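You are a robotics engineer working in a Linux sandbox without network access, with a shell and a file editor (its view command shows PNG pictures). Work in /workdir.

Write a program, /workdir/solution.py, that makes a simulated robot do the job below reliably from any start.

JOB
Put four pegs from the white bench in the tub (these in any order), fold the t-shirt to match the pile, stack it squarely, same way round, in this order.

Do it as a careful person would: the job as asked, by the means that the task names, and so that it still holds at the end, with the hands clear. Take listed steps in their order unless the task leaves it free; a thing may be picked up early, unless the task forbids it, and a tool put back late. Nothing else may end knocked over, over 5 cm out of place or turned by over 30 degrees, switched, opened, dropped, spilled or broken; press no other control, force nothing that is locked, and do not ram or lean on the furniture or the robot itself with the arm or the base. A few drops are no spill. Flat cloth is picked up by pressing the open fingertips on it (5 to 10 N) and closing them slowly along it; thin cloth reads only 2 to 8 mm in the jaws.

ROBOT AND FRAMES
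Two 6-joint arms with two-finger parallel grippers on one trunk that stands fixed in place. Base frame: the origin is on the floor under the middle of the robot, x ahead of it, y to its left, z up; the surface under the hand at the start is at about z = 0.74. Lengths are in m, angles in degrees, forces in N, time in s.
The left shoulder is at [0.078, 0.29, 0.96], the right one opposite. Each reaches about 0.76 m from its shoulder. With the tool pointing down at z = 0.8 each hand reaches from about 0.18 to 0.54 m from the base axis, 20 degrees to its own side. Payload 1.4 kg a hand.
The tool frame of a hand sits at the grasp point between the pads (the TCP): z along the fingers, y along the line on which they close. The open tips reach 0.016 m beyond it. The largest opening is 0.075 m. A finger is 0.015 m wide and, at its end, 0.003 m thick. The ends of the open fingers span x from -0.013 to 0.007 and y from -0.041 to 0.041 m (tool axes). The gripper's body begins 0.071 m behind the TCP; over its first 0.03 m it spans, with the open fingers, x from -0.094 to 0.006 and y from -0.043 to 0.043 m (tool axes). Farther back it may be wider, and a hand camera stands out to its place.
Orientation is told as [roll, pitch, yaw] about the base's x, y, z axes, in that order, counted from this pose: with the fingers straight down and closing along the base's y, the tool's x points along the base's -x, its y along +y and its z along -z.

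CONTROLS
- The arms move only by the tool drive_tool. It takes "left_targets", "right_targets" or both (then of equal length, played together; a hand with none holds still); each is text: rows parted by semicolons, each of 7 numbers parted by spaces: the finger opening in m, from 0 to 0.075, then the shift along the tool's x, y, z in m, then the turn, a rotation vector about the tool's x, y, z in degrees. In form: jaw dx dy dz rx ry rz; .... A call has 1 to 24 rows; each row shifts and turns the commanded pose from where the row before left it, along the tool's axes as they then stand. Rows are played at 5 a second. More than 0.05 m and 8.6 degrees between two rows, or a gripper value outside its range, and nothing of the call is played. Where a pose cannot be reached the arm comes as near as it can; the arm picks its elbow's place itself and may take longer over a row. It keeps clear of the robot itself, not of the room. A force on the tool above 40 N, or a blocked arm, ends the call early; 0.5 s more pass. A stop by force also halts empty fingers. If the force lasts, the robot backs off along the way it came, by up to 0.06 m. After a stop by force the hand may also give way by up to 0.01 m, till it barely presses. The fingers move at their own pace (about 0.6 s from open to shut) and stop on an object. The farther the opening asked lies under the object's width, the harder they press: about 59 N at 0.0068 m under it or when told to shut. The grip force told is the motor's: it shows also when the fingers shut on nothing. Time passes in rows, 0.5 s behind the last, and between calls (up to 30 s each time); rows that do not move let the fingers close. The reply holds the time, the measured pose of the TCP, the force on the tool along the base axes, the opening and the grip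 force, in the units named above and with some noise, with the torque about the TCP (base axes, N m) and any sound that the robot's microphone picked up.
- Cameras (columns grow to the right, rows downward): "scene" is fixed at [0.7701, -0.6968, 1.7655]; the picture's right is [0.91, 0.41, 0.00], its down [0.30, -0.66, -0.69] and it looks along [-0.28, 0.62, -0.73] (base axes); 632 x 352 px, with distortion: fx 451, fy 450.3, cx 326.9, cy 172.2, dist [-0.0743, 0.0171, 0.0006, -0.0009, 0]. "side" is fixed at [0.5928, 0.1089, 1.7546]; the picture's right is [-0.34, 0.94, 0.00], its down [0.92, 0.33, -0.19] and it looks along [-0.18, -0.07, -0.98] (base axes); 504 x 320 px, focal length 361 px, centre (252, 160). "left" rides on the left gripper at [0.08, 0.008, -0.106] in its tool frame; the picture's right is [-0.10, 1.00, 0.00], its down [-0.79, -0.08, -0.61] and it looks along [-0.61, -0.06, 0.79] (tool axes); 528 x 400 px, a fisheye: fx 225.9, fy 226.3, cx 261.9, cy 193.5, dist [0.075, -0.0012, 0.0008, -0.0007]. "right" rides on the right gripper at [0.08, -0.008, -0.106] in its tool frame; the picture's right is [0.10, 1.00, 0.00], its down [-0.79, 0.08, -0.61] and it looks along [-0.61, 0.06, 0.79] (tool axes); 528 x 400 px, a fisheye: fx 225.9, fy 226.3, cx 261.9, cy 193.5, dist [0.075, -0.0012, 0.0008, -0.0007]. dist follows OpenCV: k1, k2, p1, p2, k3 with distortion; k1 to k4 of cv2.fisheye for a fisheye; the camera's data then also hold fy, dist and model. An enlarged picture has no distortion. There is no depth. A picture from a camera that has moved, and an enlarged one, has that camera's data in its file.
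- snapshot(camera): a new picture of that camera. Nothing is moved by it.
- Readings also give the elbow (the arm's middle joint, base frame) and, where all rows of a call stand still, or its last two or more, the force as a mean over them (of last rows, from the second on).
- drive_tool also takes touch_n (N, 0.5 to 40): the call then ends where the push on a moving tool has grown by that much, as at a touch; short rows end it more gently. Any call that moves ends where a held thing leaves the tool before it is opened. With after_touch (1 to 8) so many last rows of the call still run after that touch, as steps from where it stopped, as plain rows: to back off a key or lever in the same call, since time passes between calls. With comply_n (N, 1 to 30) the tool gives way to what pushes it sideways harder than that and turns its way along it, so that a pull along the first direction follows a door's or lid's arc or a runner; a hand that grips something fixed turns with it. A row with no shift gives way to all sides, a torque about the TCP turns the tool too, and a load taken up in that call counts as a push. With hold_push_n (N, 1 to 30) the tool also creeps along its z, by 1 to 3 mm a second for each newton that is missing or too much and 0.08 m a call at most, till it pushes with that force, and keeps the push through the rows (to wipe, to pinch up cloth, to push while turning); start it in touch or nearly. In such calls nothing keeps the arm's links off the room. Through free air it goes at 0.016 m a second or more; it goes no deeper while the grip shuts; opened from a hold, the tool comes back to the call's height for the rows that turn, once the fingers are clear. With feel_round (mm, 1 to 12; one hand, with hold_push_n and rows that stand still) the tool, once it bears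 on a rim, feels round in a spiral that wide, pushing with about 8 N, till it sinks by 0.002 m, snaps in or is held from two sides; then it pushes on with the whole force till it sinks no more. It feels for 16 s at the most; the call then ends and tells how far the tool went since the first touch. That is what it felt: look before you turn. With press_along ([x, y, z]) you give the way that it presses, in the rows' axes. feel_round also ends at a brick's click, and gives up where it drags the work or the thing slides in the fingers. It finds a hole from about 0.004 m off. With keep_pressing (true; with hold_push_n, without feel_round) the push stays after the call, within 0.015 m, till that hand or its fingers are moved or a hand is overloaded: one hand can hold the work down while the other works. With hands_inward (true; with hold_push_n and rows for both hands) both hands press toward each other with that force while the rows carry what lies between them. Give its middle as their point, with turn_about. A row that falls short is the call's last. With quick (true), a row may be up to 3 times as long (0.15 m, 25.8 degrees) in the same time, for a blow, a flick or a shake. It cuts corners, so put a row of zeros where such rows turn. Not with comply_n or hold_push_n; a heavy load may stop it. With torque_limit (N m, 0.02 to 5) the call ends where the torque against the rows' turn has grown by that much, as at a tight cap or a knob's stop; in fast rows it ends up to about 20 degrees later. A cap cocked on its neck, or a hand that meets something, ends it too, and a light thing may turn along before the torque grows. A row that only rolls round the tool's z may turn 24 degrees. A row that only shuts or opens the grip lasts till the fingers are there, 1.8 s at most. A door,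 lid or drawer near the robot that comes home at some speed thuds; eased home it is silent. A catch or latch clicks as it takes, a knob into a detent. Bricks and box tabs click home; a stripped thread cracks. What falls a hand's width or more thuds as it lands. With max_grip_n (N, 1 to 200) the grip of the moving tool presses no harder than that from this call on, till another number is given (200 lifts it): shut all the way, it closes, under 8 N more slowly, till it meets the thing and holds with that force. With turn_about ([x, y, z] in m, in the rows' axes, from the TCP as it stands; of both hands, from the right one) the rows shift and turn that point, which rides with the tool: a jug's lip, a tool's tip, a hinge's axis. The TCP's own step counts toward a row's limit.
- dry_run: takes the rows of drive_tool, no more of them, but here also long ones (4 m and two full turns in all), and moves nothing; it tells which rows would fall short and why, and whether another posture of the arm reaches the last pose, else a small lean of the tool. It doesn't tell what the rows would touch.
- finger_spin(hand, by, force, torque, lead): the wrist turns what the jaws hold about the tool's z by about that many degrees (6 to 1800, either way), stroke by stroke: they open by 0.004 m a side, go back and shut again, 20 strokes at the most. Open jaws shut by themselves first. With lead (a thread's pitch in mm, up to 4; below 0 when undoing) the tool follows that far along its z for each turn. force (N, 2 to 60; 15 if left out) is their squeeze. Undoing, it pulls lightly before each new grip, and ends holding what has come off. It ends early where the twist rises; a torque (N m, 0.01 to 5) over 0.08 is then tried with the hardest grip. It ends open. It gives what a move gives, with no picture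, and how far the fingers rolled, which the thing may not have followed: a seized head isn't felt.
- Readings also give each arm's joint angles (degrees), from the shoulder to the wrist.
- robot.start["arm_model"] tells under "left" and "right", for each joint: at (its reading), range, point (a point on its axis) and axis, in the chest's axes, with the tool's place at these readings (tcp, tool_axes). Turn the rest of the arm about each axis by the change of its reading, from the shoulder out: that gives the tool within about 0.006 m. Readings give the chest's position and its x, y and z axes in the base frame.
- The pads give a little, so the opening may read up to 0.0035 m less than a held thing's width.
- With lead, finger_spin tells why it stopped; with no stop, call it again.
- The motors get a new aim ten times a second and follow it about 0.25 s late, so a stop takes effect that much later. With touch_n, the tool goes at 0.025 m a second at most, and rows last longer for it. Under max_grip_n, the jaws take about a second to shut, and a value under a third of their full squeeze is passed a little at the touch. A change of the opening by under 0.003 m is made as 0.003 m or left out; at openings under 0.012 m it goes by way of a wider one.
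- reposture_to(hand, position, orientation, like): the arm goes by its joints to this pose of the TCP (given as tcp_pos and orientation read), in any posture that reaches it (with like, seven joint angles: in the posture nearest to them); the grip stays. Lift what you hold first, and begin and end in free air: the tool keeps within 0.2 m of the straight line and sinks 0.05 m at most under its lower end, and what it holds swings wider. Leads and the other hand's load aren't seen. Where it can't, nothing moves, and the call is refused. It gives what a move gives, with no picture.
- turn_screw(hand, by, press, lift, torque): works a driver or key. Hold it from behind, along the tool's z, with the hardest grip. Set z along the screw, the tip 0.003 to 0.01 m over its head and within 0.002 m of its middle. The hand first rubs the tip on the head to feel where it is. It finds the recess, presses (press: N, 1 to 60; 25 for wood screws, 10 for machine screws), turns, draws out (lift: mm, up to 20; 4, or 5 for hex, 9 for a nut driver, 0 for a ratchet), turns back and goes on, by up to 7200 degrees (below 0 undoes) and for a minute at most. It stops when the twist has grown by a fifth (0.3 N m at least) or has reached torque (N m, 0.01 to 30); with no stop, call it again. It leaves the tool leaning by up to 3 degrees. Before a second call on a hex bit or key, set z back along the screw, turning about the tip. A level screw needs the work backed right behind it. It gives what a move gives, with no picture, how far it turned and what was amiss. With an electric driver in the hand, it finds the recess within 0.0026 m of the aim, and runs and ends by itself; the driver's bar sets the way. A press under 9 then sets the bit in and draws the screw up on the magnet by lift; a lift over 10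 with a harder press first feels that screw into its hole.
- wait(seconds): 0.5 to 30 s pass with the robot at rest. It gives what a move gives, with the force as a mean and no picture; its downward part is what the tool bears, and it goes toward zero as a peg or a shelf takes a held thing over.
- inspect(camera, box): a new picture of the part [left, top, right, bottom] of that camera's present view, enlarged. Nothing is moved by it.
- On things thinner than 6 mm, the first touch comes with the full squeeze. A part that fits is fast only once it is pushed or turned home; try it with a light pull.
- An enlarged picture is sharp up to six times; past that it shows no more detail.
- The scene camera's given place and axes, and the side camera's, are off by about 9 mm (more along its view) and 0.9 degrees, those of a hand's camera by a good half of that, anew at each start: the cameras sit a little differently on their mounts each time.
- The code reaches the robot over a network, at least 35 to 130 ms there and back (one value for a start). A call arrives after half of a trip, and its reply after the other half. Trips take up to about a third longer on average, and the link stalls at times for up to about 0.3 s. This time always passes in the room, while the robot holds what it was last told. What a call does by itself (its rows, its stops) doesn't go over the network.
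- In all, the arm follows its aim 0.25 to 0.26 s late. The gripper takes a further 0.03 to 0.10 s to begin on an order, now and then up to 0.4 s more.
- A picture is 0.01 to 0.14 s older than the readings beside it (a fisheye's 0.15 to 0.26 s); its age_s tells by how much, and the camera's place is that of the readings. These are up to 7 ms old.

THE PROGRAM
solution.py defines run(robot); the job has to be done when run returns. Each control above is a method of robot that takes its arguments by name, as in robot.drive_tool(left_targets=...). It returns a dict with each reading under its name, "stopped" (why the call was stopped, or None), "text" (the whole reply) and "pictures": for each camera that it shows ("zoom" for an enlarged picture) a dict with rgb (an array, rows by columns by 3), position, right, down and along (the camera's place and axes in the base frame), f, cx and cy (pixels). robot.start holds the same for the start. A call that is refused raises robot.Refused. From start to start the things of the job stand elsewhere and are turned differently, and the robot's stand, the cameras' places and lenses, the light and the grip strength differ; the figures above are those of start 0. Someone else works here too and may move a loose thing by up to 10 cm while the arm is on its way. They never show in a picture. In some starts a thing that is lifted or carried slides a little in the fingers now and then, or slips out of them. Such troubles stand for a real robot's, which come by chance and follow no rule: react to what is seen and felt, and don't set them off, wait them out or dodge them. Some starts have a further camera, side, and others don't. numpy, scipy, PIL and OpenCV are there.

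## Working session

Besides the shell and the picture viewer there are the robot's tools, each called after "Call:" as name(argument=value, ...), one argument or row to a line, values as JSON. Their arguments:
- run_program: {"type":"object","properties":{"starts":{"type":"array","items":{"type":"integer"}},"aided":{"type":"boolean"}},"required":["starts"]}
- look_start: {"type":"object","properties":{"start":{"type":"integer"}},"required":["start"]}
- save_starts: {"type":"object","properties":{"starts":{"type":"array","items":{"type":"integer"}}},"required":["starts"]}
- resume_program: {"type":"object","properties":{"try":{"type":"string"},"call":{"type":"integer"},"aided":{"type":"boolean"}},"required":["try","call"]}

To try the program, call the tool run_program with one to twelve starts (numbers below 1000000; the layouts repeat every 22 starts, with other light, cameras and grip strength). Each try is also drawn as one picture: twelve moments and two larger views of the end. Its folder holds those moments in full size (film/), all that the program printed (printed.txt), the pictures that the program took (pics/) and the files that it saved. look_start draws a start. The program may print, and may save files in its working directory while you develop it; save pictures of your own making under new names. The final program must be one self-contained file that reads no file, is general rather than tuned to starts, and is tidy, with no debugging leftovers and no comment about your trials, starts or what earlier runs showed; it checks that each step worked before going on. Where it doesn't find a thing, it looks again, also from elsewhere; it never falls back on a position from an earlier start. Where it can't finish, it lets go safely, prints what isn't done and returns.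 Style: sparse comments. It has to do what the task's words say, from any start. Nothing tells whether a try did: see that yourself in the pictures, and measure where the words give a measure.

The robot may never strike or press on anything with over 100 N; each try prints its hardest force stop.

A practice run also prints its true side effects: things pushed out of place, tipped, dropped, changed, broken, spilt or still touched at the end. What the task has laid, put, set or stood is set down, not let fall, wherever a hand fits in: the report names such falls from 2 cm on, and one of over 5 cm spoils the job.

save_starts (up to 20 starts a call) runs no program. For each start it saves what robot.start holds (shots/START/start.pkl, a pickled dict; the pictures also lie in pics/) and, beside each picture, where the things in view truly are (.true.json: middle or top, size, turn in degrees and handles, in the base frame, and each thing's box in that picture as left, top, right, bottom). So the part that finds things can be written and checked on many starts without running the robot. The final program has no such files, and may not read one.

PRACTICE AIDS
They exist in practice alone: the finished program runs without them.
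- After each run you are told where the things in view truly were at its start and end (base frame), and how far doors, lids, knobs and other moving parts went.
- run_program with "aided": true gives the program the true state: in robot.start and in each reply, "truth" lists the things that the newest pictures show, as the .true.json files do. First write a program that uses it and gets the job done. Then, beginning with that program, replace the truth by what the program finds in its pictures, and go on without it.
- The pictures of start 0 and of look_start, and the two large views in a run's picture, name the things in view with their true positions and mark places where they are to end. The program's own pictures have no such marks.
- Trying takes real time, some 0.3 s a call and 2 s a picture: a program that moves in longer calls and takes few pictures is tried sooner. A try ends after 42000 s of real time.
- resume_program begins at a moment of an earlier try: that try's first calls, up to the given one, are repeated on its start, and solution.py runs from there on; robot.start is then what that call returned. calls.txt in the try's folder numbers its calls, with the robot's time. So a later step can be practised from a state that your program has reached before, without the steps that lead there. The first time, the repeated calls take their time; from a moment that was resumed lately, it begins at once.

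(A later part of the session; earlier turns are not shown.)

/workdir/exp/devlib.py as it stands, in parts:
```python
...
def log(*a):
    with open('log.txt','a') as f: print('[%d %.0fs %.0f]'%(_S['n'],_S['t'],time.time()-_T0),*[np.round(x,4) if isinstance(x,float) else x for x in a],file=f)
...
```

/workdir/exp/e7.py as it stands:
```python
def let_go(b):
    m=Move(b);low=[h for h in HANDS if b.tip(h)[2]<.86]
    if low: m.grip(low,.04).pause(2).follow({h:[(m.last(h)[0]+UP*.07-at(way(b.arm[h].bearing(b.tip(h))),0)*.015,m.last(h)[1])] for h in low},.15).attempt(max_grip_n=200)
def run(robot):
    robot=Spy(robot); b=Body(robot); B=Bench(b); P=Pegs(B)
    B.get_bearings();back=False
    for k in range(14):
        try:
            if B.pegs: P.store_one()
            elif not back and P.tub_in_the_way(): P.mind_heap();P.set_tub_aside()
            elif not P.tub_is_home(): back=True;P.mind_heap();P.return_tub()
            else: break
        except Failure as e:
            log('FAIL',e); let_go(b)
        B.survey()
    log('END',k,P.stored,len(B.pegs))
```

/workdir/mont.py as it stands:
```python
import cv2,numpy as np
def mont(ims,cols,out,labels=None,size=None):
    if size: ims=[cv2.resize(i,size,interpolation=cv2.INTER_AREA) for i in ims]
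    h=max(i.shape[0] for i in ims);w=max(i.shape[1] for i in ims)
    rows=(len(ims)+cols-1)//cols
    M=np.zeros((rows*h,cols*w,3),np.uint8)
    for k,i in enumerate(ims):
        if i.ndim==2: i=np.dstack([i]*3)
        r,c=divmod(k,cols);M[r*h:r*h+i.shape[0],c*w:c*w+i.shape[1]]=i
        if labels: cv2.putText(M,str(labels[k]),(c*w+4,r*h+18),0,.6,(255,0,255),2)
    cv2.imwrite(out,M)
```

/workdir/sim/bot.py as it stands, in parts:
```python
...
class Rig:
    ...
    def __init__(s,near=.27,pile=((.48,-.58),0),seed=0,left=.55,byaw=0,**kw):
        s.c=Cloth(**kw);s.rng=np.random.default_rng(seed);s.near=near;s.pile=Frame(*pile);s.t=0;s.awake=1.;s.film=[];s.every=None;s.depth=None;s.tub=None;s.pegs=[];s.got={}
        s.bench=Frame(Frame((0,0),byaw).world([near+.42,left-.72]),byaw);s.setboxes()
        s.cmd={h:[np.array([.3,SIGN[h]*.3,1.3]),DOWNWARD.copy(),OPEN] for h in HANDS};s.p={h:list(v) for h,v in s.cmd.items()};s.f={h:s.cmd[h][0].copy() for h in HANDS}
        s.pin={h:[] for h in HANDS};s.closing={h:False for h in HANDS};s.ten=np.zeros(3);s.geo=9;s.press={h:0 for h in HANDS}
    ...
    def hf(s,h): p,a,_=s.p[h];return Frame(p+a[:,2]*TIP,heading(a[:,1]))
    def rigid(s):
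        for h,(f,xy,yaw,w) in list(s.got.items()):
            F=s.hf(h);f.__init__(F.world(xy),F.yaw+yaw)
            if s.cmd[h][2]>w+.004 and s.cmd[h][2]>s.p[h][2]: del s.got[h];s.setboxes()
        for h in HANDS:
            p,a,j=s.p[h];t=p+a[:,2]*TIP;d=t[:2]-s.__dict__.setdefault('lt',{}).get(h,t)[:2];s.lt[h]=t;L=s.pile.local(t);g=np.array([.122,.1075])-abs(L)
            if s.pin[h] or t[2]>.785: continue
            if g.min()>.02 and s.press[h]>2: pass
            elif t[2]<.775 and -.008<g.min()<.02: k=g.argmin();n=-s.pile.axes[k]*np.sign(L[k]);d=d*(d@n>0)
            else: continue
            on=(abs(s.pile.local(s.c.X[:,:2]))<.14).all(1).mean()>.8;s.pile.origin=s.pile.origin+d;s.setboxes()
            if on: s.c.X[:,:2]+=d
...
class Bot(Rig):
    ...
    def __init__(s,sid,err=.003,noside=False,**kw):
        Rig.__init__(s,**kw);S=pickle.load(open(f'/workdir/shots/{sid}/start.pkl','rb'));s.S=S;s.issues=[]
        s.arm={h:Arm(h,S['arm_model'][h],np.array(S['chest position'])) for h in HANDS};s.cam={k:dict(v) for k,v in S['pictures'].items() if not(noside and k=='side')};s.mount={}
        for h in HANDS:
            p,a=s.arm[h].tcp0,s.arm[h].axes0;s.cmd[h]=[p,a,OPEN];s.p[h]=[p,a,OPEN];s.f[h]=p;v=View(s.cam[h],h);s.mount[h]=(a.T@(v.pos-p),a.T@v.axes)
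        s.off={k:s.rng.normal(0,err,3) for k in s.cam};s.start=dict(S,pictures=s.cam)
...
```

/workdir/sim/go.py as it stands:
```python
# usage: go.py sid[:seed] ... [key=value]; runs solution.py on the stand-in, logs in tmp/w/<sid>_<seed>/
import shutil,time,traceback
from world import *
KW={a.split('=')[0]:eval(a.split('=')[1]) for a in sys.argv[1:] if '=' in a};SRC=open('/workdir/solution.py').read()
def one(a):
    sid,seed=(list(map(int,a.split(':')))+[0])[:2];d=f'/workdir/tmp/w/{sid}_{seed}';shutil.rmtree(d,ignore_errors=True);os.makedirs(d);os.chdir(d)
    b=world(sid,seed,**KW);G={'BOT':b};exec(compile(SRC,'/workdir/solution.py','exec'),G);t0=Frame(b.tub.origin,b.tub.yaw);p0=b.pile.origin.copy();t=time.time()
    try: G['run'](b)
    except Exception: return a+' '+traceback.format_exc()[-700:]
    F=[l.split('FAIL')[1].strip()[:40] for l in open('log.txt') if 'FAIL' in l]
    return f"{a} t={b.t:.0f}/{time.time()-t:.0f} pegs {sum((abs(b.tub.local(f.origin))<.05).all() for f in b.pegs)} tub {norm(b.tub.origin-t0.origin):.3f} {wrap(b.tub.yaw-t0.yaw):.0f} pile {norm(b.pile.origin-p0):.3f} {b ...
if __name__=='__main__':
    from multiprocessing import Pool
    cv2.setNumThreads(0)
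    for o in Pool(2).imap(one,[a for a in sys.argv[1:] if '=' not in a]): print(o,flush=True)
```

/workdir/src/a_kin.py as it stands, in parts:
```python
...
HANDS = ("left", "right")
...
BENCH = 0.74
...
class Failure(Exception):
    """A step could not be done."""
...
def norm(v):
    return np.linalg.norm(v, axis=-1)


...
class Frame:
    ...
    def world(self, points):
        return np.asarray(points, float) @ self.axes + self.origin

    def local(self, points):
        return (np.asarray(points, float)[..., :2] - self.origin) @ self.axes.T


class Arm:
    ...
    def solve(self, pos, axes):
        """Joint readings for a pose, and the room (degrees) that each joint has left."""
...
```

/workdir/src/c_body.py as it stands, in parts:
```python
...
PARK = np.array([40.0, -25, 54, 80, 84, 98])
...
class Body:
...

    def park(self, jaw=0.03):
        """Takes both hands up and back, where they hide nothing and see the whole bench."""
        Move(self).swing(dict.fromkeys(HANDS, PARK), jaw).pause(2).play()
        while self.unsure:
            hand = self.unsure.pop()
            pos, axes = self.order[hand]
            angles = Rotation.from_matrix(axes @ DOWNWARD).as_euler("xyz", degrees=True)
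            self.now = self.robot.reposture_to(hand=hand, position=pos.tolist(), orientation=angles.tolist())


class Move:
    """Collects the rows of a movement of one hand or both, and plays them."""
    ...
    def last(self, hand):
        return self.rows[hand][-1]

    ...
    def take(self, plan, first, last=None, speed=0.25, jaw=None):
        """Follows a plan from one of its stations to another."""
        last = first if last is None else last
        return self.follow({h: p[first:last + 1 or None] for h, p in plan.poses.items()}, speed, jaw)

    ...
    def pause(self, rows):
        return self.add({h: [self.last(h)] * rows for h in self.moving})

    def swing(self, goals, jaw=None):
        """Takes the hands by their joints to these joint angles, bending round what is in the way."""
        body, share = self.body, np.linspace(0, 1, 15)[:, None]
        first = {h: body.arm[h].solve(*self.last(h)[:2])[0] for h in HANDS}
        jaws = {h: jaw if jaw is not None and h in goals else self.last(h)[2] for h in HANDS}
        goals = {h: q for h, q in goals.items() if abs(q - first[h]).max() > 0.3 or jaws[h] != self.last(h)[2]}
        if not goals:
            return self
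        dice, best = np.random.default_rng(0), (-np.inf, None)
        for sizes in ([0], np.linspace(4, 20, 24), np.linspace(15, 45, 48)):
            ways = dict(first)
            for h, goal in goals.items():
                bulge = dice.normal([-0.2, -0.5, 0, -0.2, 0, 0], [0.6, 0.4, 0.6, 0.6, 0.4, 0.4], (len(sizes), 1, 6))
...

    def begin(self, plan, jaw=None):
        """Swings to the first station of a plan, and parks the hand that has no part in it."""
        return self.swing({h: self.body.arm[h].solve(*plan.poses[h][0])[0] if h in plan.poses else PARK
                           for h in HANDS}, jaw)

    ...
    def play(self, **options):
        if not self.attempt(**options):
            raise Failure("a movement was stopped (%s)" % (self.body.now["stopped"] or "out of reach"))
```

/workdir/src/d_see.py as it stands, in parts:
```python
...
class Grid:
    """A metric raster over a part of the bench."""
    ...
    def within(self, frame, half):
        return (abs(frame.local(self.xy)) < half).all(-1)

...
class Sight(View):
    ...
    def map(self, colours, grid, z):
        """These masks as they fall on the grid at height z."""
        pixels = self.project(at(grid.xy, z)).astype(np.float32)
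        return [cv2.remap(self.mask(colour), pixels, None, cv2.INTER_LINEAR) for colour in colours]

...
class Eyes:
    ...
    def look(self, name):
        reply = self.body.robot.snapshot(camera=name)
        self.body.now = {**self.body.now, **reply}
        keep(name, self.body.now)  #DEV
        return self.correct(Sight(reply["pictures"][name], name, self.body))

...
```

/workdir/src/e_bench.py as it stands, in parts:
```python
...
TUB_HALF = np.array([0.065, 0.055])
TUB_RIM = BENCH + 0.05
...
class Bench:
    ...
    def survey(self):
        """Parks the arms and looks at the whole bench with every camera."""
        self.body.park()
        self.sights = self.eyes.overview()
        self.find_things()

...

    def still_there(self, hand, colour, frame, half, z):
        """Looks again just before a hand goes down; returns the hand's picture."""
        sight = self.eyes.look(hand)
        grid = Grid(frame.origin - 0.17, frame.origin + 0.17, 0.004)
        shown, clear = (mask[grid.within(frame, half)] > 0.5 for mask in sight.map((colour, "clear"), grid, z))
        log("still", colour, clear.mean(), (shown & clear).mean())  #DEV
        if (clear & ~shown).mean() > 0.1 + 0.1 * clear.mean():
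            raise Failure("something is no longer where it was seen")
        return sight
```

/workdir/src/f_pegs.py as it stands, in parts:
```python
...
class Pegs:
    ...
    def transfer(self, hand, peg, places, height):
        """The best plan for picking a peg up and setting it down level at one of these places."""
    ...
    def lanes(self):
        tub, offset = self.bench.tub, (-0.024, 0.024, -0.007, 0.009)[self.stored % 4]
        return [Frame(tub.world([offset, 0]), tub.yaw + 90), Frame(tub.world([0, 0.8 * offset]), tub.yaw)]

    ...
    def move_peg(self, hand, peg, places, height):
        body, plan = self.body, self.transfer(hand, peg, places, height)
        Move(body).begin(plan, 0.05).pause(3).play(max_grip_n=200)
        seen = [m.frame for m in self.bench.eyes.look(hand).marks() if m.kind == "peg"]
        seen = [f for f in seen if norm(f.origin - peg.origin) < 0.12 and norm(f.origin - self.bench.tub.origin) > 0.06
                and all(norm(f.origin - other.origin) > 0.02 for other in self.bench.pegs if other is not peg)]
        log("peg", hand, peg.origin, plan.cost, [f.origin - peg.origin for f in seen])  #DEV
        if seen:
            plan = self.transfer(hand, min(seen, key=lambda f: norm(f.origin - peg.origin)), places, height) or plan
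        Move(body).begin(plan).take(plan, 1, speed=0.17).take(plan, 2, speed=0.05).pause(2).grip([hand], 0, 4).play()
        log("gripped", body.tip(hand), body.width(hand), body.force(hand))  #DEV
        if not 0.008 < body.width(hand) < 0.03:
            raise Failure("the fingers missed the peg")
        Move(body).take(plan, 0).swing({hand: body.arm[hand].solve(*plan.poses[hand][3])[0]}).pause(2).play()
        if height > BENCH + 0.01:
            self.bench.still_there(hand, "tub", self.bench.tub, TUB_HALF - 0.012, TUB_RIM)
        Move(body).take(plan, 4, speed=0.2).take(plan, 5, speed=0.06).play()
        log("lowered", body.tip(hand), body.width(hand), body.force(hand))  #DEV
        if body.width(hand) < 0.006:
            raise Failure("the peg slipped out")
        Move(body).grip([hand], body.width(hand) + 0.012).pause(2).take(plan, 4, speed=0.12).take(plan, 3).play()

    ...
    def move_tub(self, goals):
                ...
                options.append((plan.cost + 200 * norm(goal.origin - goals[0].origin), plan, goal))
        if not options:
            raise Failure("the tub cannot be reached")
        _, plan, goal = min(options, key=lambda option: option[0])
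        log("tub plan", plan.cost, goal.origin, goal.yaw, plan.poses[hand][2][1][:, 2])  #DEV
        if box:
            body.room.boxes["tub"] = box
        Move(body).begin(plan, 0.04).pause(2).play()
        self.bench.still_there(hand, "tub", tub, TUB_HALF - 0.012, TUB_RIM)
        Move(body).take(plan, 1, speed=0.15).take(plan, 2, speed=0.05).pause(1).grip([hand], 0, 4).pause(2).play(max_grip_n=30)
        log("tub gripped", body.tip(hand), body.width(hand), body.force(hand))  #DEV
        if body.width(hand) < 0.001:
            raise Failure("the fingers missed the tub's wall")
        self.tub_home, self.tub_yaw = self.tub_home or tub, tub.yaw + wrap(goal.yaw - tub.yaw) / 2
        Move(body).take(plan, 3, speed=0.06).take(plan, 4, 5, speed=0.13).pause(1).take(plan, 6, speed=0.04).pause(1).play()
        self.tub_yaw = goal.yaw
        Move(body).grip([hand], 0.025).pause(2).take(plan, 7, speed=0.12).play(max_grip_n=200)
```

```bash
cd /workdir && grep -v 'pile score' tmp/w/0_0/log.txt | sed 's/array//g' | cut -c1-210 | head -40;  grep -v 'pile score' tmp/w/1_0/log.txt | sed 's/array//g' | cut -c1-150 | tail -14
```

```text
[5 3s 1] seen [('tub', ([0.371, 0.31 ]), 166), ('pile', ([ 0.602, -0.596]), 6), ('peg', ([0.487, 0.068]), 94), ('peg', ([ 0.348, -0.192]), 28), ('peg', ([0.734, 0.045]), 108), ('peg', ([0.59 , 0.208]), 97)]
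[34 40s 3] seen [('tub', ([0.371, 0.31 ]), 166), ('pile', ([ 0.602, -0.596]), 6), ('peg', ([0.487, 0.068]), 94), ('peg', ([ 0.348, -0.192]), 28), ('peg', ([0.734, 0.045]), 108), ('peg', ([0.59 , 0.208]), 97)]
[34 40s 4] bias [([-0.384,  0.384,  0.269, -0.563,  0.026, -0.093]), ([ 0.012,  0.175, -0.069,  0.113,  0.032, -0.103])]
[34 40s 4] edge [0.276 0.   ] 0.0 325
[34 40s 5] seen [('tub', ([0.367, 0.311]), 166), ('pile', ([ 0.6  , -0.598]), 6), ('peg', ([0.483, 0.067]), 94), ('peg', ([0.73 , 0.044]), 108), ('peg', ([ 0.347, -0.192]), 28), ('peg', ([0.586, 0.207]), 98)]
[36 43s 5] peg left [0.483 0.067] 0.0144 [([-0.   ,  0.001])]
[37 46s 5] gripped [0.483 0.068 0.744] 0.014 [-0.958 -1.564 -0.435]
[39 49s 5] still tub 1.0 1.0
[40 51s 5] lowered [0.391 0.305 0.759] 0.014 [0.824 0.301 0.278]
[46 57s 6] seen [('tub', ([0.367, 0.311]), 165), ('pile', ([ 0.6  , -0.598]), 6), ('peg', ([0.73 , 0.044]), 108), ('peg', ([ 0.347, -0.192]), 28), ('peg', ([0.586, 0.207]), 98)]
[48 60s 6] peg left [ 0.347 -0.192] 13.5701 [([-0.001, -0.001])]
[49 63s 6] gripped [ 0.361 -0.184  0.744] 0.014 [ 1.082  0.216 -0.045]
[51 66s 7] still tub 0.786 0.6632
[52 68s 7] lowered [0.38  0.288 0.759] 0.014 [ 1.847  0.521 -0.831]
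[58 74s 7] seen [('tub', ([0.367, 0.311]), 165), ('pile', ([ 0.6  , -0.598]), 6), ('peg', ([0.73 , 0.044]), 108), ('peg', ([0.586, 0.207]), 98)]
[60 77s 8] peg left [0.586 0.207] 0.1328 []
[61 80s 8] gripped [0.585 0.207 0.744] 0.014 [-0.399 -0.977  1.198]
[63 82s 8] still tub 0.9561 0.9561
[64 84s 8] lowered [0.374 0.309 0.759] 0.014 [ 0.535 -0.181 -0.146]
[70 89s 9] seen [('tub', ([0.367, 0.311]), 165), ('pile', ([ 0.6  , -0.598]), 6), ('peg', ([0.73 , 0.044]), 108)]
[77 100s 10] seen [('tub', ([0.367, 0.311]), 165), ('pile', ([ 0.6  , -0.598]), 6), ('peg', ([0.73 , 0.044]), 108)]
[84 111s 11] seen [('tub', ([0.367, 0.311]), 165), ('pile', ([ 0.6  , -0.598]), 6), ('peg', ([0.73 , 0.044]), 108)]
[91 121s 13] seen [('tub', ([0.367, 0.311]), 165), ('pile', ([ 0.6  , -0.598]), 6), ('peg', ([0.73 , 0.044]), 108)]
[98 132s 14] seen [('tub', ([0.367, 0.311]), 165), ('pile', ([ 0.6  , -0.598]), 6), ('peg', ([0.73 , 0.044]), 108)]
[105 143s 15] seen [('tub', ([0.367, 0.311]), 165), ('pile', ([ 0.6  , -0.598]), 5), ('peg', ([0.73 , 0.044]), 108)]
[112 154s 16] seen [('tub', ([0.367, 0.311]), 165), ('pile', ([ 0.6  , -0.598]), 5), ('peg', ([0.73 , 0.044]), 108)]
[119 165s 18] seen [('tub', ([0.367, 0.31 ]), 165), ('pile', ([ 0.6  , -0.597]), 5), ('peg', ([0.73 , 0.044]), 108)]
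[126 175s 19] seen [('tub', ([0.367, 0.31 ]), 165), ('pile', ([ 0.6  , -0.597]), 5), ('peg', ([0.73 , 0.044]), 108)]
[133 186s 20] seen [('tub', ([0.367, 0.311]), 165), ('pile', ([ 0.6  , -0.597]), 5), ('peg', ([0.73 , 0.044]), 108)]
[140 197s 22] seen [('tub', ([0.367, 0.311]), 165), ('pile', ([ 0.6  , -0.597]), 5), ('peg', ([0.73 , 0.044]), 108)]
[147 208s 23] seen [('tub', ([0.367, 0.311]), 165), ('pile', ([ 0.6  , -0.597]), 5), ('peg', ([0.73 , 0.044]), 108)]
[147 208s 23] END 13 3 1
[167 228s 19] still tub 1.0 1.0
[168 230s 19] lowered [0.545 0.047 0.759] 0.014 [ 0.411 -1.148 -0.781]
[174 235s 20] seen [('tub', ([0.559, 0.06 ]), 135), ('pile', ([ 0.48 , -0.559]), 1), ('peg', ([0.48 , 0.379]), 10)]
[176 238s 20] peg left [0.48  0.379] 0.6978 [([-0.004,  0.011])]
[177 242s 20] gripped [0.476 0.391 0.744] 0.014 [-0.114  0.644  0.175]
[179 244s 20] still tub 1.0 1.0
[180 246s 20] lowered [0.563 0.064 0.759] 0.014 [ 1.481 -0.159  0.392]
[186 251s 21] seen [('tub', ([0.559, 0.06 ]), 135), ('pile', ([ 0.48 , -0.559]), 1), ('peg', ([0.477, 0.401]), -180)]
[188 254s 21] peg left [0.477 0.401] 0.6437 [([-0.002,  0.   ])]
[189 258s 21] gripped [0.475 0.401 0.744] 0.014 [0.059 0.384 0.635]
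[191 260s 22] still tub 1.0 1.0
[192 262s 22] lowered [0.554 0.055 0.759] 0.014 [-1.451  1.034  0.866]
[198 268s 22] seen [('tub', ([0.559, 0.06 ]), 135), ('pile', ([ 0.48 , -0.559]), 1)]
[198 268s 22] END 13 12 0
```

```bash
cd /workdir && python3 - <<'E'
s=open('/workdir/sim/bot.py').read()
s=s.replace("            F=s.hf(h);f.__init__(F.world(xy),F.yaw+yaw)\n","""            R=[(g,f.local(g.origin),g.yaw-f.yaw) for g in s.pegs if f is s.tub and norm(g.origin-f.origin)<.055];F=s.hf(h);f.__init__(F.world(xy),F.yaw+yaw)
            for g,o,y in R: g.__init__(f.world(o),f.yaw+y)
""")
s=s.replace("            if s.pin[h] or t[2]>.785: continue\n","""            if s.pin[h] or t[2]>.785: continue
            for f in s.pegs:
                if h not in s.got and j<.008 and t[2]<.755 and(abs(f.local(t))<[.039,.01]).all(): f.origin=f.origin+d
""")
open('/workdir/sim/bot.py','w').write(s)
E
export OPENBLAS_NUM_THREADS=1; cd sim; python3 go.py 0 2 4 5 6 7 8 9 10 11 12 13 14 15 16 17 18 19 20 21
```

```text
0 t=145/14 pegs 4 tub 0.003 -0 pile 0.000 [] 0 []
2 t=135/12 pegs 4 tub 0.005 -1 pile 0.000 [] 0 []
4 t=133/13 pegs 4 tub 0.004 -0 pile 0.000 [] 0 []
5 t=128/13 pegs 4 tub 0.003 -0 pile 0.000 [] 1 ['something is no longer where it was seen']
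6 t=107/11 pegs 4 tub 0.000 0 pile 0.000 [] 0 []
7 t=135/14 pegs 4 tub 0.006 -0 pile 0.000 [] 0 []
8 t=133/13 pegs 4 tub 0.003 0 pile 0.000 [] 0 []
9 t=118/12 pegs 3 tub 0.005 -1 pile 0.000 [] 1 ['something is no longer where it was seen']
10 t=131/13 pegs 4 tub 0.003 0 pile 0.000 [] 0 []
11 t=129/13 pegs 4 tub 0.004 -0 pile 0.000 [] 1 ['something is no longer where it was seen']
12 t=101/10 pegs 4 tub 0.000 0 pile 0.000 [] 1 ['something is no longer where it was seen']
13 t=130/12 pegs 4 tub 0.004 -0 pile 0.000 [] 0 []
14 t=139/14 pegs 3 tub 0.003 -0 pile 0.000 [] 0 []
15 t=151/14 pegs 4 tub 0.019 -0 pile 0.000 [] 0 []
16 t=114/12 pegs 4 tub 0.000 0 pile 0.000 [] 0 []
17 t=135/14 pegs 4 tub 0.005 -1 pile 0.000 [] 0 []
18 t=148/15 pegs 4 tub 0.002 -0 pile 0.000 [] 0 []
19 t=147/15 pegs 4 tub 0.003 1 pile 0.000 [] 0 []
20 t=151/15 pegs 4 tub 0.014 -6 pile 0.000 [] 0 []
21 t=137/13 pegs 4 tub 0.004 4 pile 0.000 [] 0 []
```

```bash
cd /workdir && python3 - <<'E'
import re
s=open('src/e_bench.py').read()
i=s.index("    def still_there")
s=s[:i]+'''    def tub_has_moved(self, hand):
        """Whether the hand's camera shows bare bench where the tub was seen."""
        grid = Grid(self.tub.origin - 0.1, self.tub.origin + 0.1, 0.004)
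        bare = np.prod(self.eyes.look(hand).map(("white", "clear"), grid, TUB_RIM), 0)
        log("tub moved?", bare[grid.within(self.tub, TUB_HALF - 0.008)].mean())  #DEV
        return bare[grid.within(self.tub, TUB_HALF - 0.008)].mean() > 0.12
'''
open('src/e_bench.py','w').write(s)
s=open('src/f_pegs.py').read()
s=s.replace('''        Move(body).take(plan, 0).swing({hand: body.arm[hand].solve(*plan.poses[hand][3])[0]}).pause(2).play()
        if height > BENCH + 0.01:
            self.bench.still_there(hand, "tub", self.bench.tub, TUB_HALF - 0.012, TUB_RIM)
''','''        Move(body).take(plan, 0).begin(plan, station=3).pause(2).play()
        if height > BENCH + 0.01 and self.bench.tub_has_moved(hand):
            self.bench.survey()
            plan = self.bench.tub and self.transfer(hand, peg, self.lanes(), height)
            if not plan:
                raise Failure("the tub has gone out of reach")
            Move(body).begin(plan, station=3).play()
''')
s=s.replace('''        self.bench.still_there(hand, "tub", tub, TUB_HALF - 0.012, TUB_RIM)
''','''        if self.bench.tub_has_moved(hand):
            raise Failure("the tub has moved")
''')
s=s.replace('''            plan = self.transfer(hand, min(seen, key=lambda f: norm(f.origin - peg.origin)), places, height) or plan
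''','''            peg = min(seen, key=lambda f: norm(f.origin - peg.origin))
            plan = self.transfer(hand, peg, places, height)
            if not plan:
                raise Failure("the peg has moved")
''')
open('src/f_pegs.py','w').write(s)
s=open('src/c_body.py').read()
s=s.replace('''    def begin(self, plan, jaw=None):
        """Swings to the first station of a plan, and parks the hand that has no part in it."""
        return self.swing({h: self.body.arm[h].solve(*plan.poses[h][0])[0] if h in plan.poses else PARK
                           for h in HANDS}, jaw)''','''    def begin(self, plan, jaw=None, station=0):
        """Swings to a station of a plan, and parks the hand that has no part in it."""
        return self.swing({h: self.body.arm[h].solve(*plan.poses[h][station])[0] if h in plan.poses else PARK
                           for h in HANDS}, {h: jaw for h in plan.poses if jaw is not None})''')
s=s.replace("def swing(self, goals, jaw=None):","def swing(self, goals, jaws=()):")
s=s.replace("jaws = {h: jaw if jaw is not None and h in goals else self.last(h)[2] for h in HANDS}","jaws = {h: jaws[h] if h in jaws else self.last(h)[2] for h in HANDS}")
s=s.replace("def park(self, jaw=0.03):","def park(self):").replace("swing(dict.fromkeys(HANDS, PARK), jaw).pause(2)","swing(dict.fromkeys(HANDS, PARK), {h: 0.03 for h in HANDS if self.jaw[h]}).pause(2)")
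open('src/c_body.py','w').write(s)
E
export OPENBLAS_NUM_THREADS=1; ./build.sh exp/devlib.py exp/e7.py; cd sim; python3 go.py 5 9 11 14
```

```text
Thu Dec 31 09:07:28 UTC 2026
5 t=133/13 pegs 4 tub 0.003 -0 pile 0.000 [] 0 []
9 t=122/13 pegs 3 tub 0.005 -1 pile 0.000 [] 0 []
11 t=133/13 pegs 4 tub 0.004 -0 pile 0.000 [] 0 []
14 t=139/14 pegs 3 tub 0.003 -0 pile 0.000 [] 0 []
```

Call:
run_program(
  starts=[0,4,5,9,13,14,15,18,20,21],
)

```text
start 0: the program ran to its end; ended at 214 s after 147 calls; force stops 0; side effects: peg was let fall 3 cm into its place; picture: runs/012_start0/film.png
truly, at the start (base frame, m): peg middle [0.587, 0.206, 0.748], turned 98.0 degrees; peg tub top [0.368, 0.313, 0.744], turned 165.0 degrees; peg middle [0.347, -0.192, 0.748], turned -151.0 degrees; peg middle [0.732, 0.043, 0.748], turned -71.0 degrees; peg middle [0.485, 0.067, 0.748], turned -86.0 degrees; teal t-shirt middle [0.564, -0.202, 0.77], its own corners (two of the hem, then the upper outer ends) [[0.483, -0.195, 0.742], [0.557, -0.232, 0.745], [0.566, -0.288, 0.741], [0.494, -0.123, 0.741]], the middle of its top edge [0.665, -0.209, 0.749], 18% lying open; tub middle [0.368, 0.313, 0.765], turned 165.0 degrees
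truly, at the end (base frame, m): peg middle [0.406, 0.316, 0.752], turned 78.0 degrees; peg tub top [0.368, 0.313, 0.744], turned 165.0 degrees; peg middle [0.358, 0.326, 0.752], turned -102.0 degrees; peg middle [0.383, 0.299, 0.752], turned -103.0 degrees; peg middle [0.739, 0.046, 0.748], turned -66.0 degrees; teal t-shirt middle [0.564, -0.202, 0.77], its own corners (two of the hem, then the upper outer ends) [[0.483, -0.195, 0.742], [0.557, -0.232, 0.745], [0.566, -0.288, 0.741], [0.494, -0.123, 0.741]], the middle of its top edge [0.665, -0.209, 0.749], 18% lying open

start 4: the program crashed; ended at 105 s after 78 calls; force stops 0; side effects: wash peg3 was dropped, not set down; peg was let fall 5 cm into its place; picture: runs/012_start4/film.png
truly, at the start (base frame, m): peg middle [0.682, -0.046, 0.748], turned -120.0 degrees; peg tub top [0.334, 0.187, 0.744], turned -70.0 degrees; peg middle [0.67, 0.292, 0.748], turned -97.0 degrees; peg middle [0.503, 0.284, 0.748], turned 172.0 degrees; peg middle [0.327, 0.325, 0.748], turned 85.0 degrees; teal t-shirt middle [0.495, -0.218, 0.77], its own corners (two of the hem, then the upper outer ends) [[0.416, -0.205, 0.742], [0.487, -0.248, 0.745], [0.491, -0.304, 0.741], [0.432, -0.134, 0.741]], the middle of its top edge [0.596, -0.234, 0.749], 18% lying open; tub middle [0.334, 0.187, 0.765], turned -70.0 degrees
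truly, at the end (base frame, m): peg middle [0.368, 0.191, 0.752], turned 113.0 degrees; peg tub top [0.335, 0.187, 0.744], turned -71.0 degrees; peg middle [0.321, 0.222, 0.761], turned 177.0 degrees; peg middle [0.337, 0.153, 0.76], turned 23.0 degrees; peg middle [0.323, 0.188, 0.759], turned -163.0 degrees; teal t-shirt middle [0.495, -0.218, 0.77], its own corners (two of the hem, then the upper outer ends) [[0.416, -0.205, 0.742], [0.487, -0.248, 0.745], [0.491, -0.304, 0.741], [0.432, -0.134, 0.741]], the middle of its top edge [0.596, -0.234, 0.749], 18% lying open
Traceback (most recent call last):
  File "solution.py", line 1182, in run
    B.survey()
    ~~~~~~~~^^
  File "solution.py", line 846, in survey
    self.body.park()
    ~~~~~~~~~~~~~~^^
  File "solution.py", line 416, in park
    Move(self).swing(dict.fromkeys(HANDS, PARK), {h: 0.03 for h in HANDS if self.jaw[h]}).pause(2).play()
    ~~~~~~~~~~~~~~~~~~~~~~~~~~~~~~~~~~~~~~~~~~~~~~~~~~~~~~~~~~~~~~~~~~~~~~~~~~~~~~~~~~~~~~~~~~~~~~~~~~~^^
  File "solution.py", line 519, in play
    raise Failure("a movement was stopped (%s)" % (self.body.now["stopped"] or "out of reach"))
<run_path>.Failure: a movement was stopped (out of reach)

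start 5: the program crashed; ended at 126 s after 92 calls; force stops 0; side effects: none; picture: runs/012_start5/film.png
truly, at the start (base frame, m): peg middle [0.22, 0.295, 0.748], turned 170.0 degrees; peg tub top [0.354, 0.179, 0.744], turned 111.0 degrees; peg middle [0.492, 0.023, 0.748], turned 175.0 degrees; peg middle [0.627, 0.074, 0.748], turned -61.0 degrees; peg middle [0.709, -0.144, 0.748], turned -122.0 degrees; teal t-shirt middle [0.353, -0.231, 0.77], its own corners (two of the hem, then the upper outer ends) [[0.272, -0.234, 0.742], [0.35, -0.262, 0.745], [0.365, -0.317, 0.741], [0.274, -0.162, 0.741]], the middle of its top edge [0.454, -0.227, 0.749], 17% lying open; tub middle [0.354, 0.179, 0.765], turned 111.0 degrees
truly, at the end (base frame, m): peg middle [0.512, 0.374, 0.752], turned 91.0 degrees; peg tub top [0.488, 0.383, 0.744], turned 90.0 degrees; peg middle [0.493, 0.426, 0.751], turned 4.0 degrees; peg middle [0.485, 0.375, 0.763], turned 180.0 degrees; peg middle [0.484, 0.393, 0.762], turned 170.0 degrees; teal t-shirt middle [0.353, -0.231, 0.77], its own corners (two of the hem, then the upper outer ends) [[0.272, -0.234, 0.742], [0.35, -0.262, 0.745], [0.365, -0.317, 0.741], [0.274, -0.162, 0.741]], the middle of its top edge [0.454, -0.227, 0.749], 17% lying open
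Traceback (most recent call last):
  File "solution.py", line 1176, in run
    if B.pegs: P.store_one()
               ~~~~~~~~~~~^^
  File "solution.py", line 1018, in store_one
    if min(norm(bench.tub.origin - self.body.arm[h].base) for h in HANDS) > 0.64:
       ~~~^^^^^^^^^^^^^^^^^^^^^^^^^^^^^^^^^^^^^^^^^^^^^^^^^^^^^^^^^^^^^^^
  File "solution.py", line 1018, in <genexpr>
    if min(norm(bench.tub.origin - self.body.arm[h].base) for h in HANDS) > 0.64:
                ^^^^^^^^^^^^^^^^
AttributeError: 'NoneType' object has no attribute 'origin'

start 9: the program ran to its end; ended at 171 s after 150 calls; force stops 0; side effects: none; picture: runs/012_start9/film.png
truly, at the start (base frame, m): peg middle [0.319, 0.027, 0.748], turned -26.0 degrees; peg tub top [0.686, -0.059, 0.744], turned -85.0 degrees; peg middle [0.398, 0.214, 0.748], turned -154.0 degrees; peg middle [0.445, 0.13, 0.748], turned -151.0 degrees; peg middle [0.576, 0.186, 0.748], turned -78.0 degrees; teal t-shirt middle [0.46, -0.12, 0.77], its own corners (two of the hem, then the upper outer ends) [[0.383, -0.142, 0.742], [0.465, -0.15, 0.745], [0.493, -0.2, 0.741], [0.367, -0.071, 0.741]], the middle of its top edge [0.558, -0.091, 0.749], 17% lying open; tub middle [0.686, -0.059, 0.765], turned -85.0 degrees
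truly, at the end (base frame, m): peg middle [0.496, 0.386, 0.752], turned -86.0 degrees; peg tub top [0.475, 0.386, 0.744], turned -1.0 degrees; peg middle [0.456, 0.37, 0.759], turned 171.0 degrees; peg middle [0.461, 0.398, 0.766], turned 76.0 degrees; peg middle [0.401, 0.361, 0.748], turned -93.0 degrees; teal t-shirt middle [0.46, -0.12, 0.77], its own corners (two of the hem, then the upper outer ends) [[0.383, -0.142, 0.742], [0.465, -0.15, 0.745], [0.493, -0.2, 0.741], [0.367, -0.071, 0.741]], the middle of its top edge [0.558, -0.091, 0.749], 17% lying open

start 13: the program ran to its end; ended at 114 s after 118 calls; force stops 0; side effects: none; picture: runs/012_start13/film.png
truly, at the start (base frame, m): peg middle [0.217, -0.088, 0.748], turned -52.0 degrees; peg tub top [0.477, 0.257, 0.744], turned 16.0 degrees; peg middle [0.431, 0.082, 0.748], turned -149.0 degrees; peg middle [0.177, 0.208, 0.748], turned 81.0 degrees; peg middle [0.694, 0.366, 0.748], turned 64.0 degrees; teal t-shirt middle [0.424, -0.174, 0.77], its own corners (two of the hem, then the upper outer ends) [[0.347, -0.154, 0.742], [0.413, -0.203, 0.745], [0.412, -0.26, 0.741], [0.369, -0.085, 0.741]], the middle of its top edge [0.523, -0.199, 0.749], 18% lying open; tub middle [0.477, 0.257, 0.765], turned 16.0 degrees
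truly, at the end (base frame, m): peg middle [0.217, -0.088, 0.748], turned -52.0 degrees; peg tub top [0.477, 0.257, 0.744], turned 16.0 degrees; peg middle [0.431, 0.082, 0.748], turned -149.0 degrees; peg middle [0.177, 0.208, 0.748], turned 81.0 degrees; peg middle [0.694, 0.366, 0.748], turned 64.0 degrees; teal t-shirt middle [0.424, -0.174, 0.77], its own corners (two of the hem, then the upper outer ends) [[0.347, -0.154, 0.742], [0.413, -0.203, 0.745], [0.412, -0.26, 0.741], [0.369, -0.085, 0.741]], the middle of its top edge [0.523, -0.199, 0.749], 18% lying open

start 14: the program ran to its end; ended at 210 s after 150 calls; force stops 0; side effects: none; picture: runs/012_start14/film.png
truly, at the start (base frame, m): peg middle [0.448, 0.075, 0.748], turned 168.0 degrees; peg tub top [0.644, -0.01, 0.744], turned 59.0 degrees; peg middle [0.385, 0.321, 0.748], turned 37.0 degrees; peg middle [0.732, 0.386, 0.748], turned 105.0 degrees; peg middle [0.264, 0.263, 0.748], turned 12.0 degrees; teal t-shirt middle [0.352, -0.22, 0.77], its own corners (two of the hem, then the upper outer ends) [[0.271, -0.214, 0.742], [0.346, -0.25, 0.745], [0.356, -0.306, 0.741], [0.28, -0.142, 0.741]], the middle of its top edge [0.453, -0.225, 0.749], 18% lying open
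truly, at the end (base frame, m): peg middle [0.521, 0.373, 0.752], turned 176.0 degrees; peg tub top [0.526, 0.395, 0.744], turned 91.0 degrees; peg middle [0.528, 0.414, 0.76], turned -94.0 degrees; peg middle [0.524, 0.397, 0.781], turned 3.0 degrees; peg middle [0.763, 0.394, 0.748], turned 101.0 degrees; teal t-shirt middle [0.352, -0.22, 0.77], its own corners (two of the hem, then the upper outer ends) [[0.271, -0.214, 0.742], [0.346, -0.25, 0.745], [0.356, -0.306, 0.741], [0.28, -0.142, 0.741]], the middle of its top edge [0.453, -0.225, 0.749], 18% lying open

start 15: the program ran to its end; ended at 162 s after 120 calls; force stops 0; side effects: none; picture: runs/012_start15/film.png
truly, at the start (base frame, m): peg middle [0.565, 0.294, 0.748], turned 170.0 degrees; peg tub top [0.761, 0.068, 0.744], turned -17.0 degrees; peg middle [0.361, 0.047, 0.748], turned 40.0 degrees; peg middle [0.551, 0.066, 0.748], turned 102.0 degrees; peg middle [0.455, 0.336, 0.748], turned 171.0 degrees; teal t-shirt middle [0.501, -0.102, 0.77], its own corners (two of the hem, then the upper outer ends) [[0.428, -0.136, 0.742], [0.511, -0.132, 0.745], [0.546, -0.176, 0.741], [0.402, -0.069, 0.741]], the middle of its top edge [0.593, -0.059, 0.749], 18% lying open
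truly, at the end (base frame, m): peg middle [0.746, 0.084, 0.752], turned 160.0 degrees; peg tub top [0.746, 0.087, 0.744], turned -16.0 degrees; peg middle [0.756, 0.114, 0.752], turned 157.0 degrees; peg middle [0.753, 0.098, 0.751], turned 158.0 degrees; peg middle [0.75, 0.083, 0.768], turned 75.0 degrees; teal t-shirt middle [0.501, -0.102, 0.77], its own corners (two of the hem, then the upper outer ends) [[0.428, -0.136, 0.742], [0.511, -0.132, 0.745], [0.546, -0.176, 0.741], [0.402, -0.069, 0.741]], the middle of its top edge [0.593, -0.059, 0.749], 18% lying open

start 18: the program crashed; ended at 109 s after 79 calls; force stops 0; side effects: none; picture: runs/012_start18/film.png
truly, at the start (base frame, m): peg middle [0.225, -0.057, 0.748], turned -178.0 degrees; peg tub top [0.689, 0.124, 0.744], turned 4.0 degrees; peg middle [0.766, 0.264, 0.748], turned 48.0 degrees; peg middle [0.361, -0.018, 0.748], turned -85.0 degrees; peg middle [0.226, 0.306, 0.748], turned 168.0 degrees; teal t-shirt middle [0.349, -0.214, 0.77], its own corners (two of the hem, then the upper outer ends) [[0.269, -0.225, 0.742], [0.349, -0.245, 0.745], [0.37, -0.298, 0.741], [0.264, -0.153, 0.741]], the middle of its top edge [0.45, -0.199, 0.749], 18% lying open; folded teal t-shirt middle [0.396, -0.473, 0.771], turned -74.0 degrees; folded teal t-shirt middle [0.398, -0.474, 0.75], turned -77.0 degrees; tub middle [0.689, 0.124, 0.765], turned 4.0 degrees
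truly, at the end (base frame, m): peg middle [0.488, 0.399, 0.752], turned 92.0 degrees; peg tub top [0.473, 0.404, 0.744], turned 1.0 degrees; peg middle [0.464, 0.389, 0.763], turned 1.0 degrees; peg middle [0.225, -0.057, 0.748], turned -178.0 degrees; teal t-shirt middle [0.349, -0.214, 0.77], its own corners (two of the hem, then the upper outer ends) [[0.269, -0.225, 0.742], [0.349, -0.245, 0.745], [0.37, -0.298, 0.741], [0.264, -0.153, 0.741]], the middle of its top edge [0.45, -0.199, 0.749], 18% lying open; peg middle [0.766, 0.264, 0.748], turned 48.0 degrees
Traceback (most recent call last):
  File "solution.py", line 1182, in run
    B.survey()
    ~~~~~~~~^^
  File "solution.py", line 846, in survey
    self.body.park()
    ~~~~~~~~~~~~~~^^
  File "solution.py", line 416, in park
    Move(self).swing(dict.fromkeys(HANDS, PARK), {h: 0.03 for h in HANDS if self.jaw[h]}).pause(2).play()
    ~~~~~~~~~~~~~~~~~~~~~~~~~~~~~~~~~~~~~~~~~~~~~~~~~~~~~~~~~~~~~~~~~~~~~~~~~~~~~~~~~~~~~~~~~~~~~~~~~~~^^
  File "solution.py", line 519, in play
    raise Failure("a movement was stopped (%s)" % (self.body.now["stopped"] or "out of reach"))
<run_path>.Failure: a movement was stopped (out of reach)

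start 20: the program ran to its end; ended at 149 s after 134 calls; force stops 0; side effects: none; picture: runs/012_start20/film.png
truly, at the start (base frame, m): peg middle [0.286, -0.035, 0.748], turned -14.0 degrees; peg tub top [0.733, 0.008, 0.744], turned -92.0 degrees; peg middle [0.536, 0.352, 0.748], turned 126.0 degrees; peg middle [0.661, 0.174, 0.748], turned -14.0 degrees; peg middle [0.337, 0.288, 0.748], turned -132.0 degrees; teal t-shirt middle [0.441, -0.168, 0.77], its own corners (two of the hem, then the upper outer ends) [[0.36, -0.163, 0.742], [0.435, -0.198, 0.745], [0.446, -0.254, 0.741], [0.369, -0.091, 0.741]], the middle of its top edge [0.542, -0.172, 0.749], 18% lying open
truly, at the end (base frame, m): peg middle [0.506, 0.389, 0.752], turned 78.0 degrees; peg tub top [0.479, 0.396, 0.744], turned -89.0 degrees; peg middle [0.454, 0.398, 0.752], turned -80.0 degrees; peg middle [0.482, 0.389, 0.752], turned 90.0 degrees; peg middle [0.471, 0.398, 0.768], turned -89.0 degrees; teal t-shirt middle [0.441, -0.168, 0.77], its own corners (two of the hem, then the upper outer ends) [[0.36, -0.163, 0.742], [0.435, -0.198, 0.745], [0.446, -0.254, 0.741], [0.369, -0.091, 0.741]], the middle of its top edge [0.542, -0.172, 0.749], 18% lying open

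start 21: the program crashed; ended at 135 s after 99 calls; force stops 0; side effects: peg was let fall 3 cm into its place; picture: runs/012_start21/film.png
truly, at the start (base frame, m): peg middle [0.557, 0.308, 0.748], turned -175.0 degrees; peg tub top [0.771, 0.447, 0.744], turned -123.0 degrees; peg middle [0.256, 0.503, 0.748], turned 94.0 degrees; peg middle [0.478, 0.226, 0.748], turned 136.0 degrees; peg middle [0.456, 0.541, 0.748], turned 41.0 degrees; teal t-shirt middle [0.416, 0.088, 0.77], its own corners (two of the hem, then the upper outer ends) [[0.337, 0.097, 0.742], [0.409, 0.058, 0.745], [0.416, 0.001, 0.741], [0.35, 0.169, 0.741]], the middle of its top edge [0.518, 0.077, 0.749], 18% lying open
truly, at the end (base frame, m): peg middle [0.409, 0.364, 0.752], turned 13.0 degrees; peg tub top [0.414, 0.39, 0.744], turned -89.0 degrees; peg middle [0.37, 0.4, 0.76], turned -83.0 degrees; peg middle [0.42, 0.414, 0.751], turned -33.0 degrees; peg middle [0.406, 0.393, 0.767], turned 86.0 degrees; teal t-shirt middle [0.416, 0.088, 0.77], its own corners (two of the hem, then the upper outer ends) [[0.337, 0.097, 0.742], [0.409, 0.058, 0.745], [0.416, 0.001, 0.741], [0.35, 0.169, 0.741]], the middle of its top edge [0.518, 0.077, 0.749], 18% lying open
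Traceback (most recent call last):
  File "solution.py", line 1176, in run
    if B.pegs: P.store_one()
               ~~~~~~~~~~~^^
  File "solution.py", line 1018, in store_one
    if min(norm(bench.tub.origin - self.body.arm[h].base) for h in HANDS) > 0.64:
       ~~~^^^^^^^^^^^^^^^^^^^^^^^^^^^^^^^^^^^^^^^^^^^^^^^^^^^^^^^^^^^^^^^
  File "solution.py", line 1018, in <genexpr>
    if min(norm(bench.tub.origin - self.body.arm[h].base) for h in HANDS) > 0.64:
                ^^^^^^^^^^^^^^^^
AttributeError: 'NoneType' object has no attribute 'origin'
```

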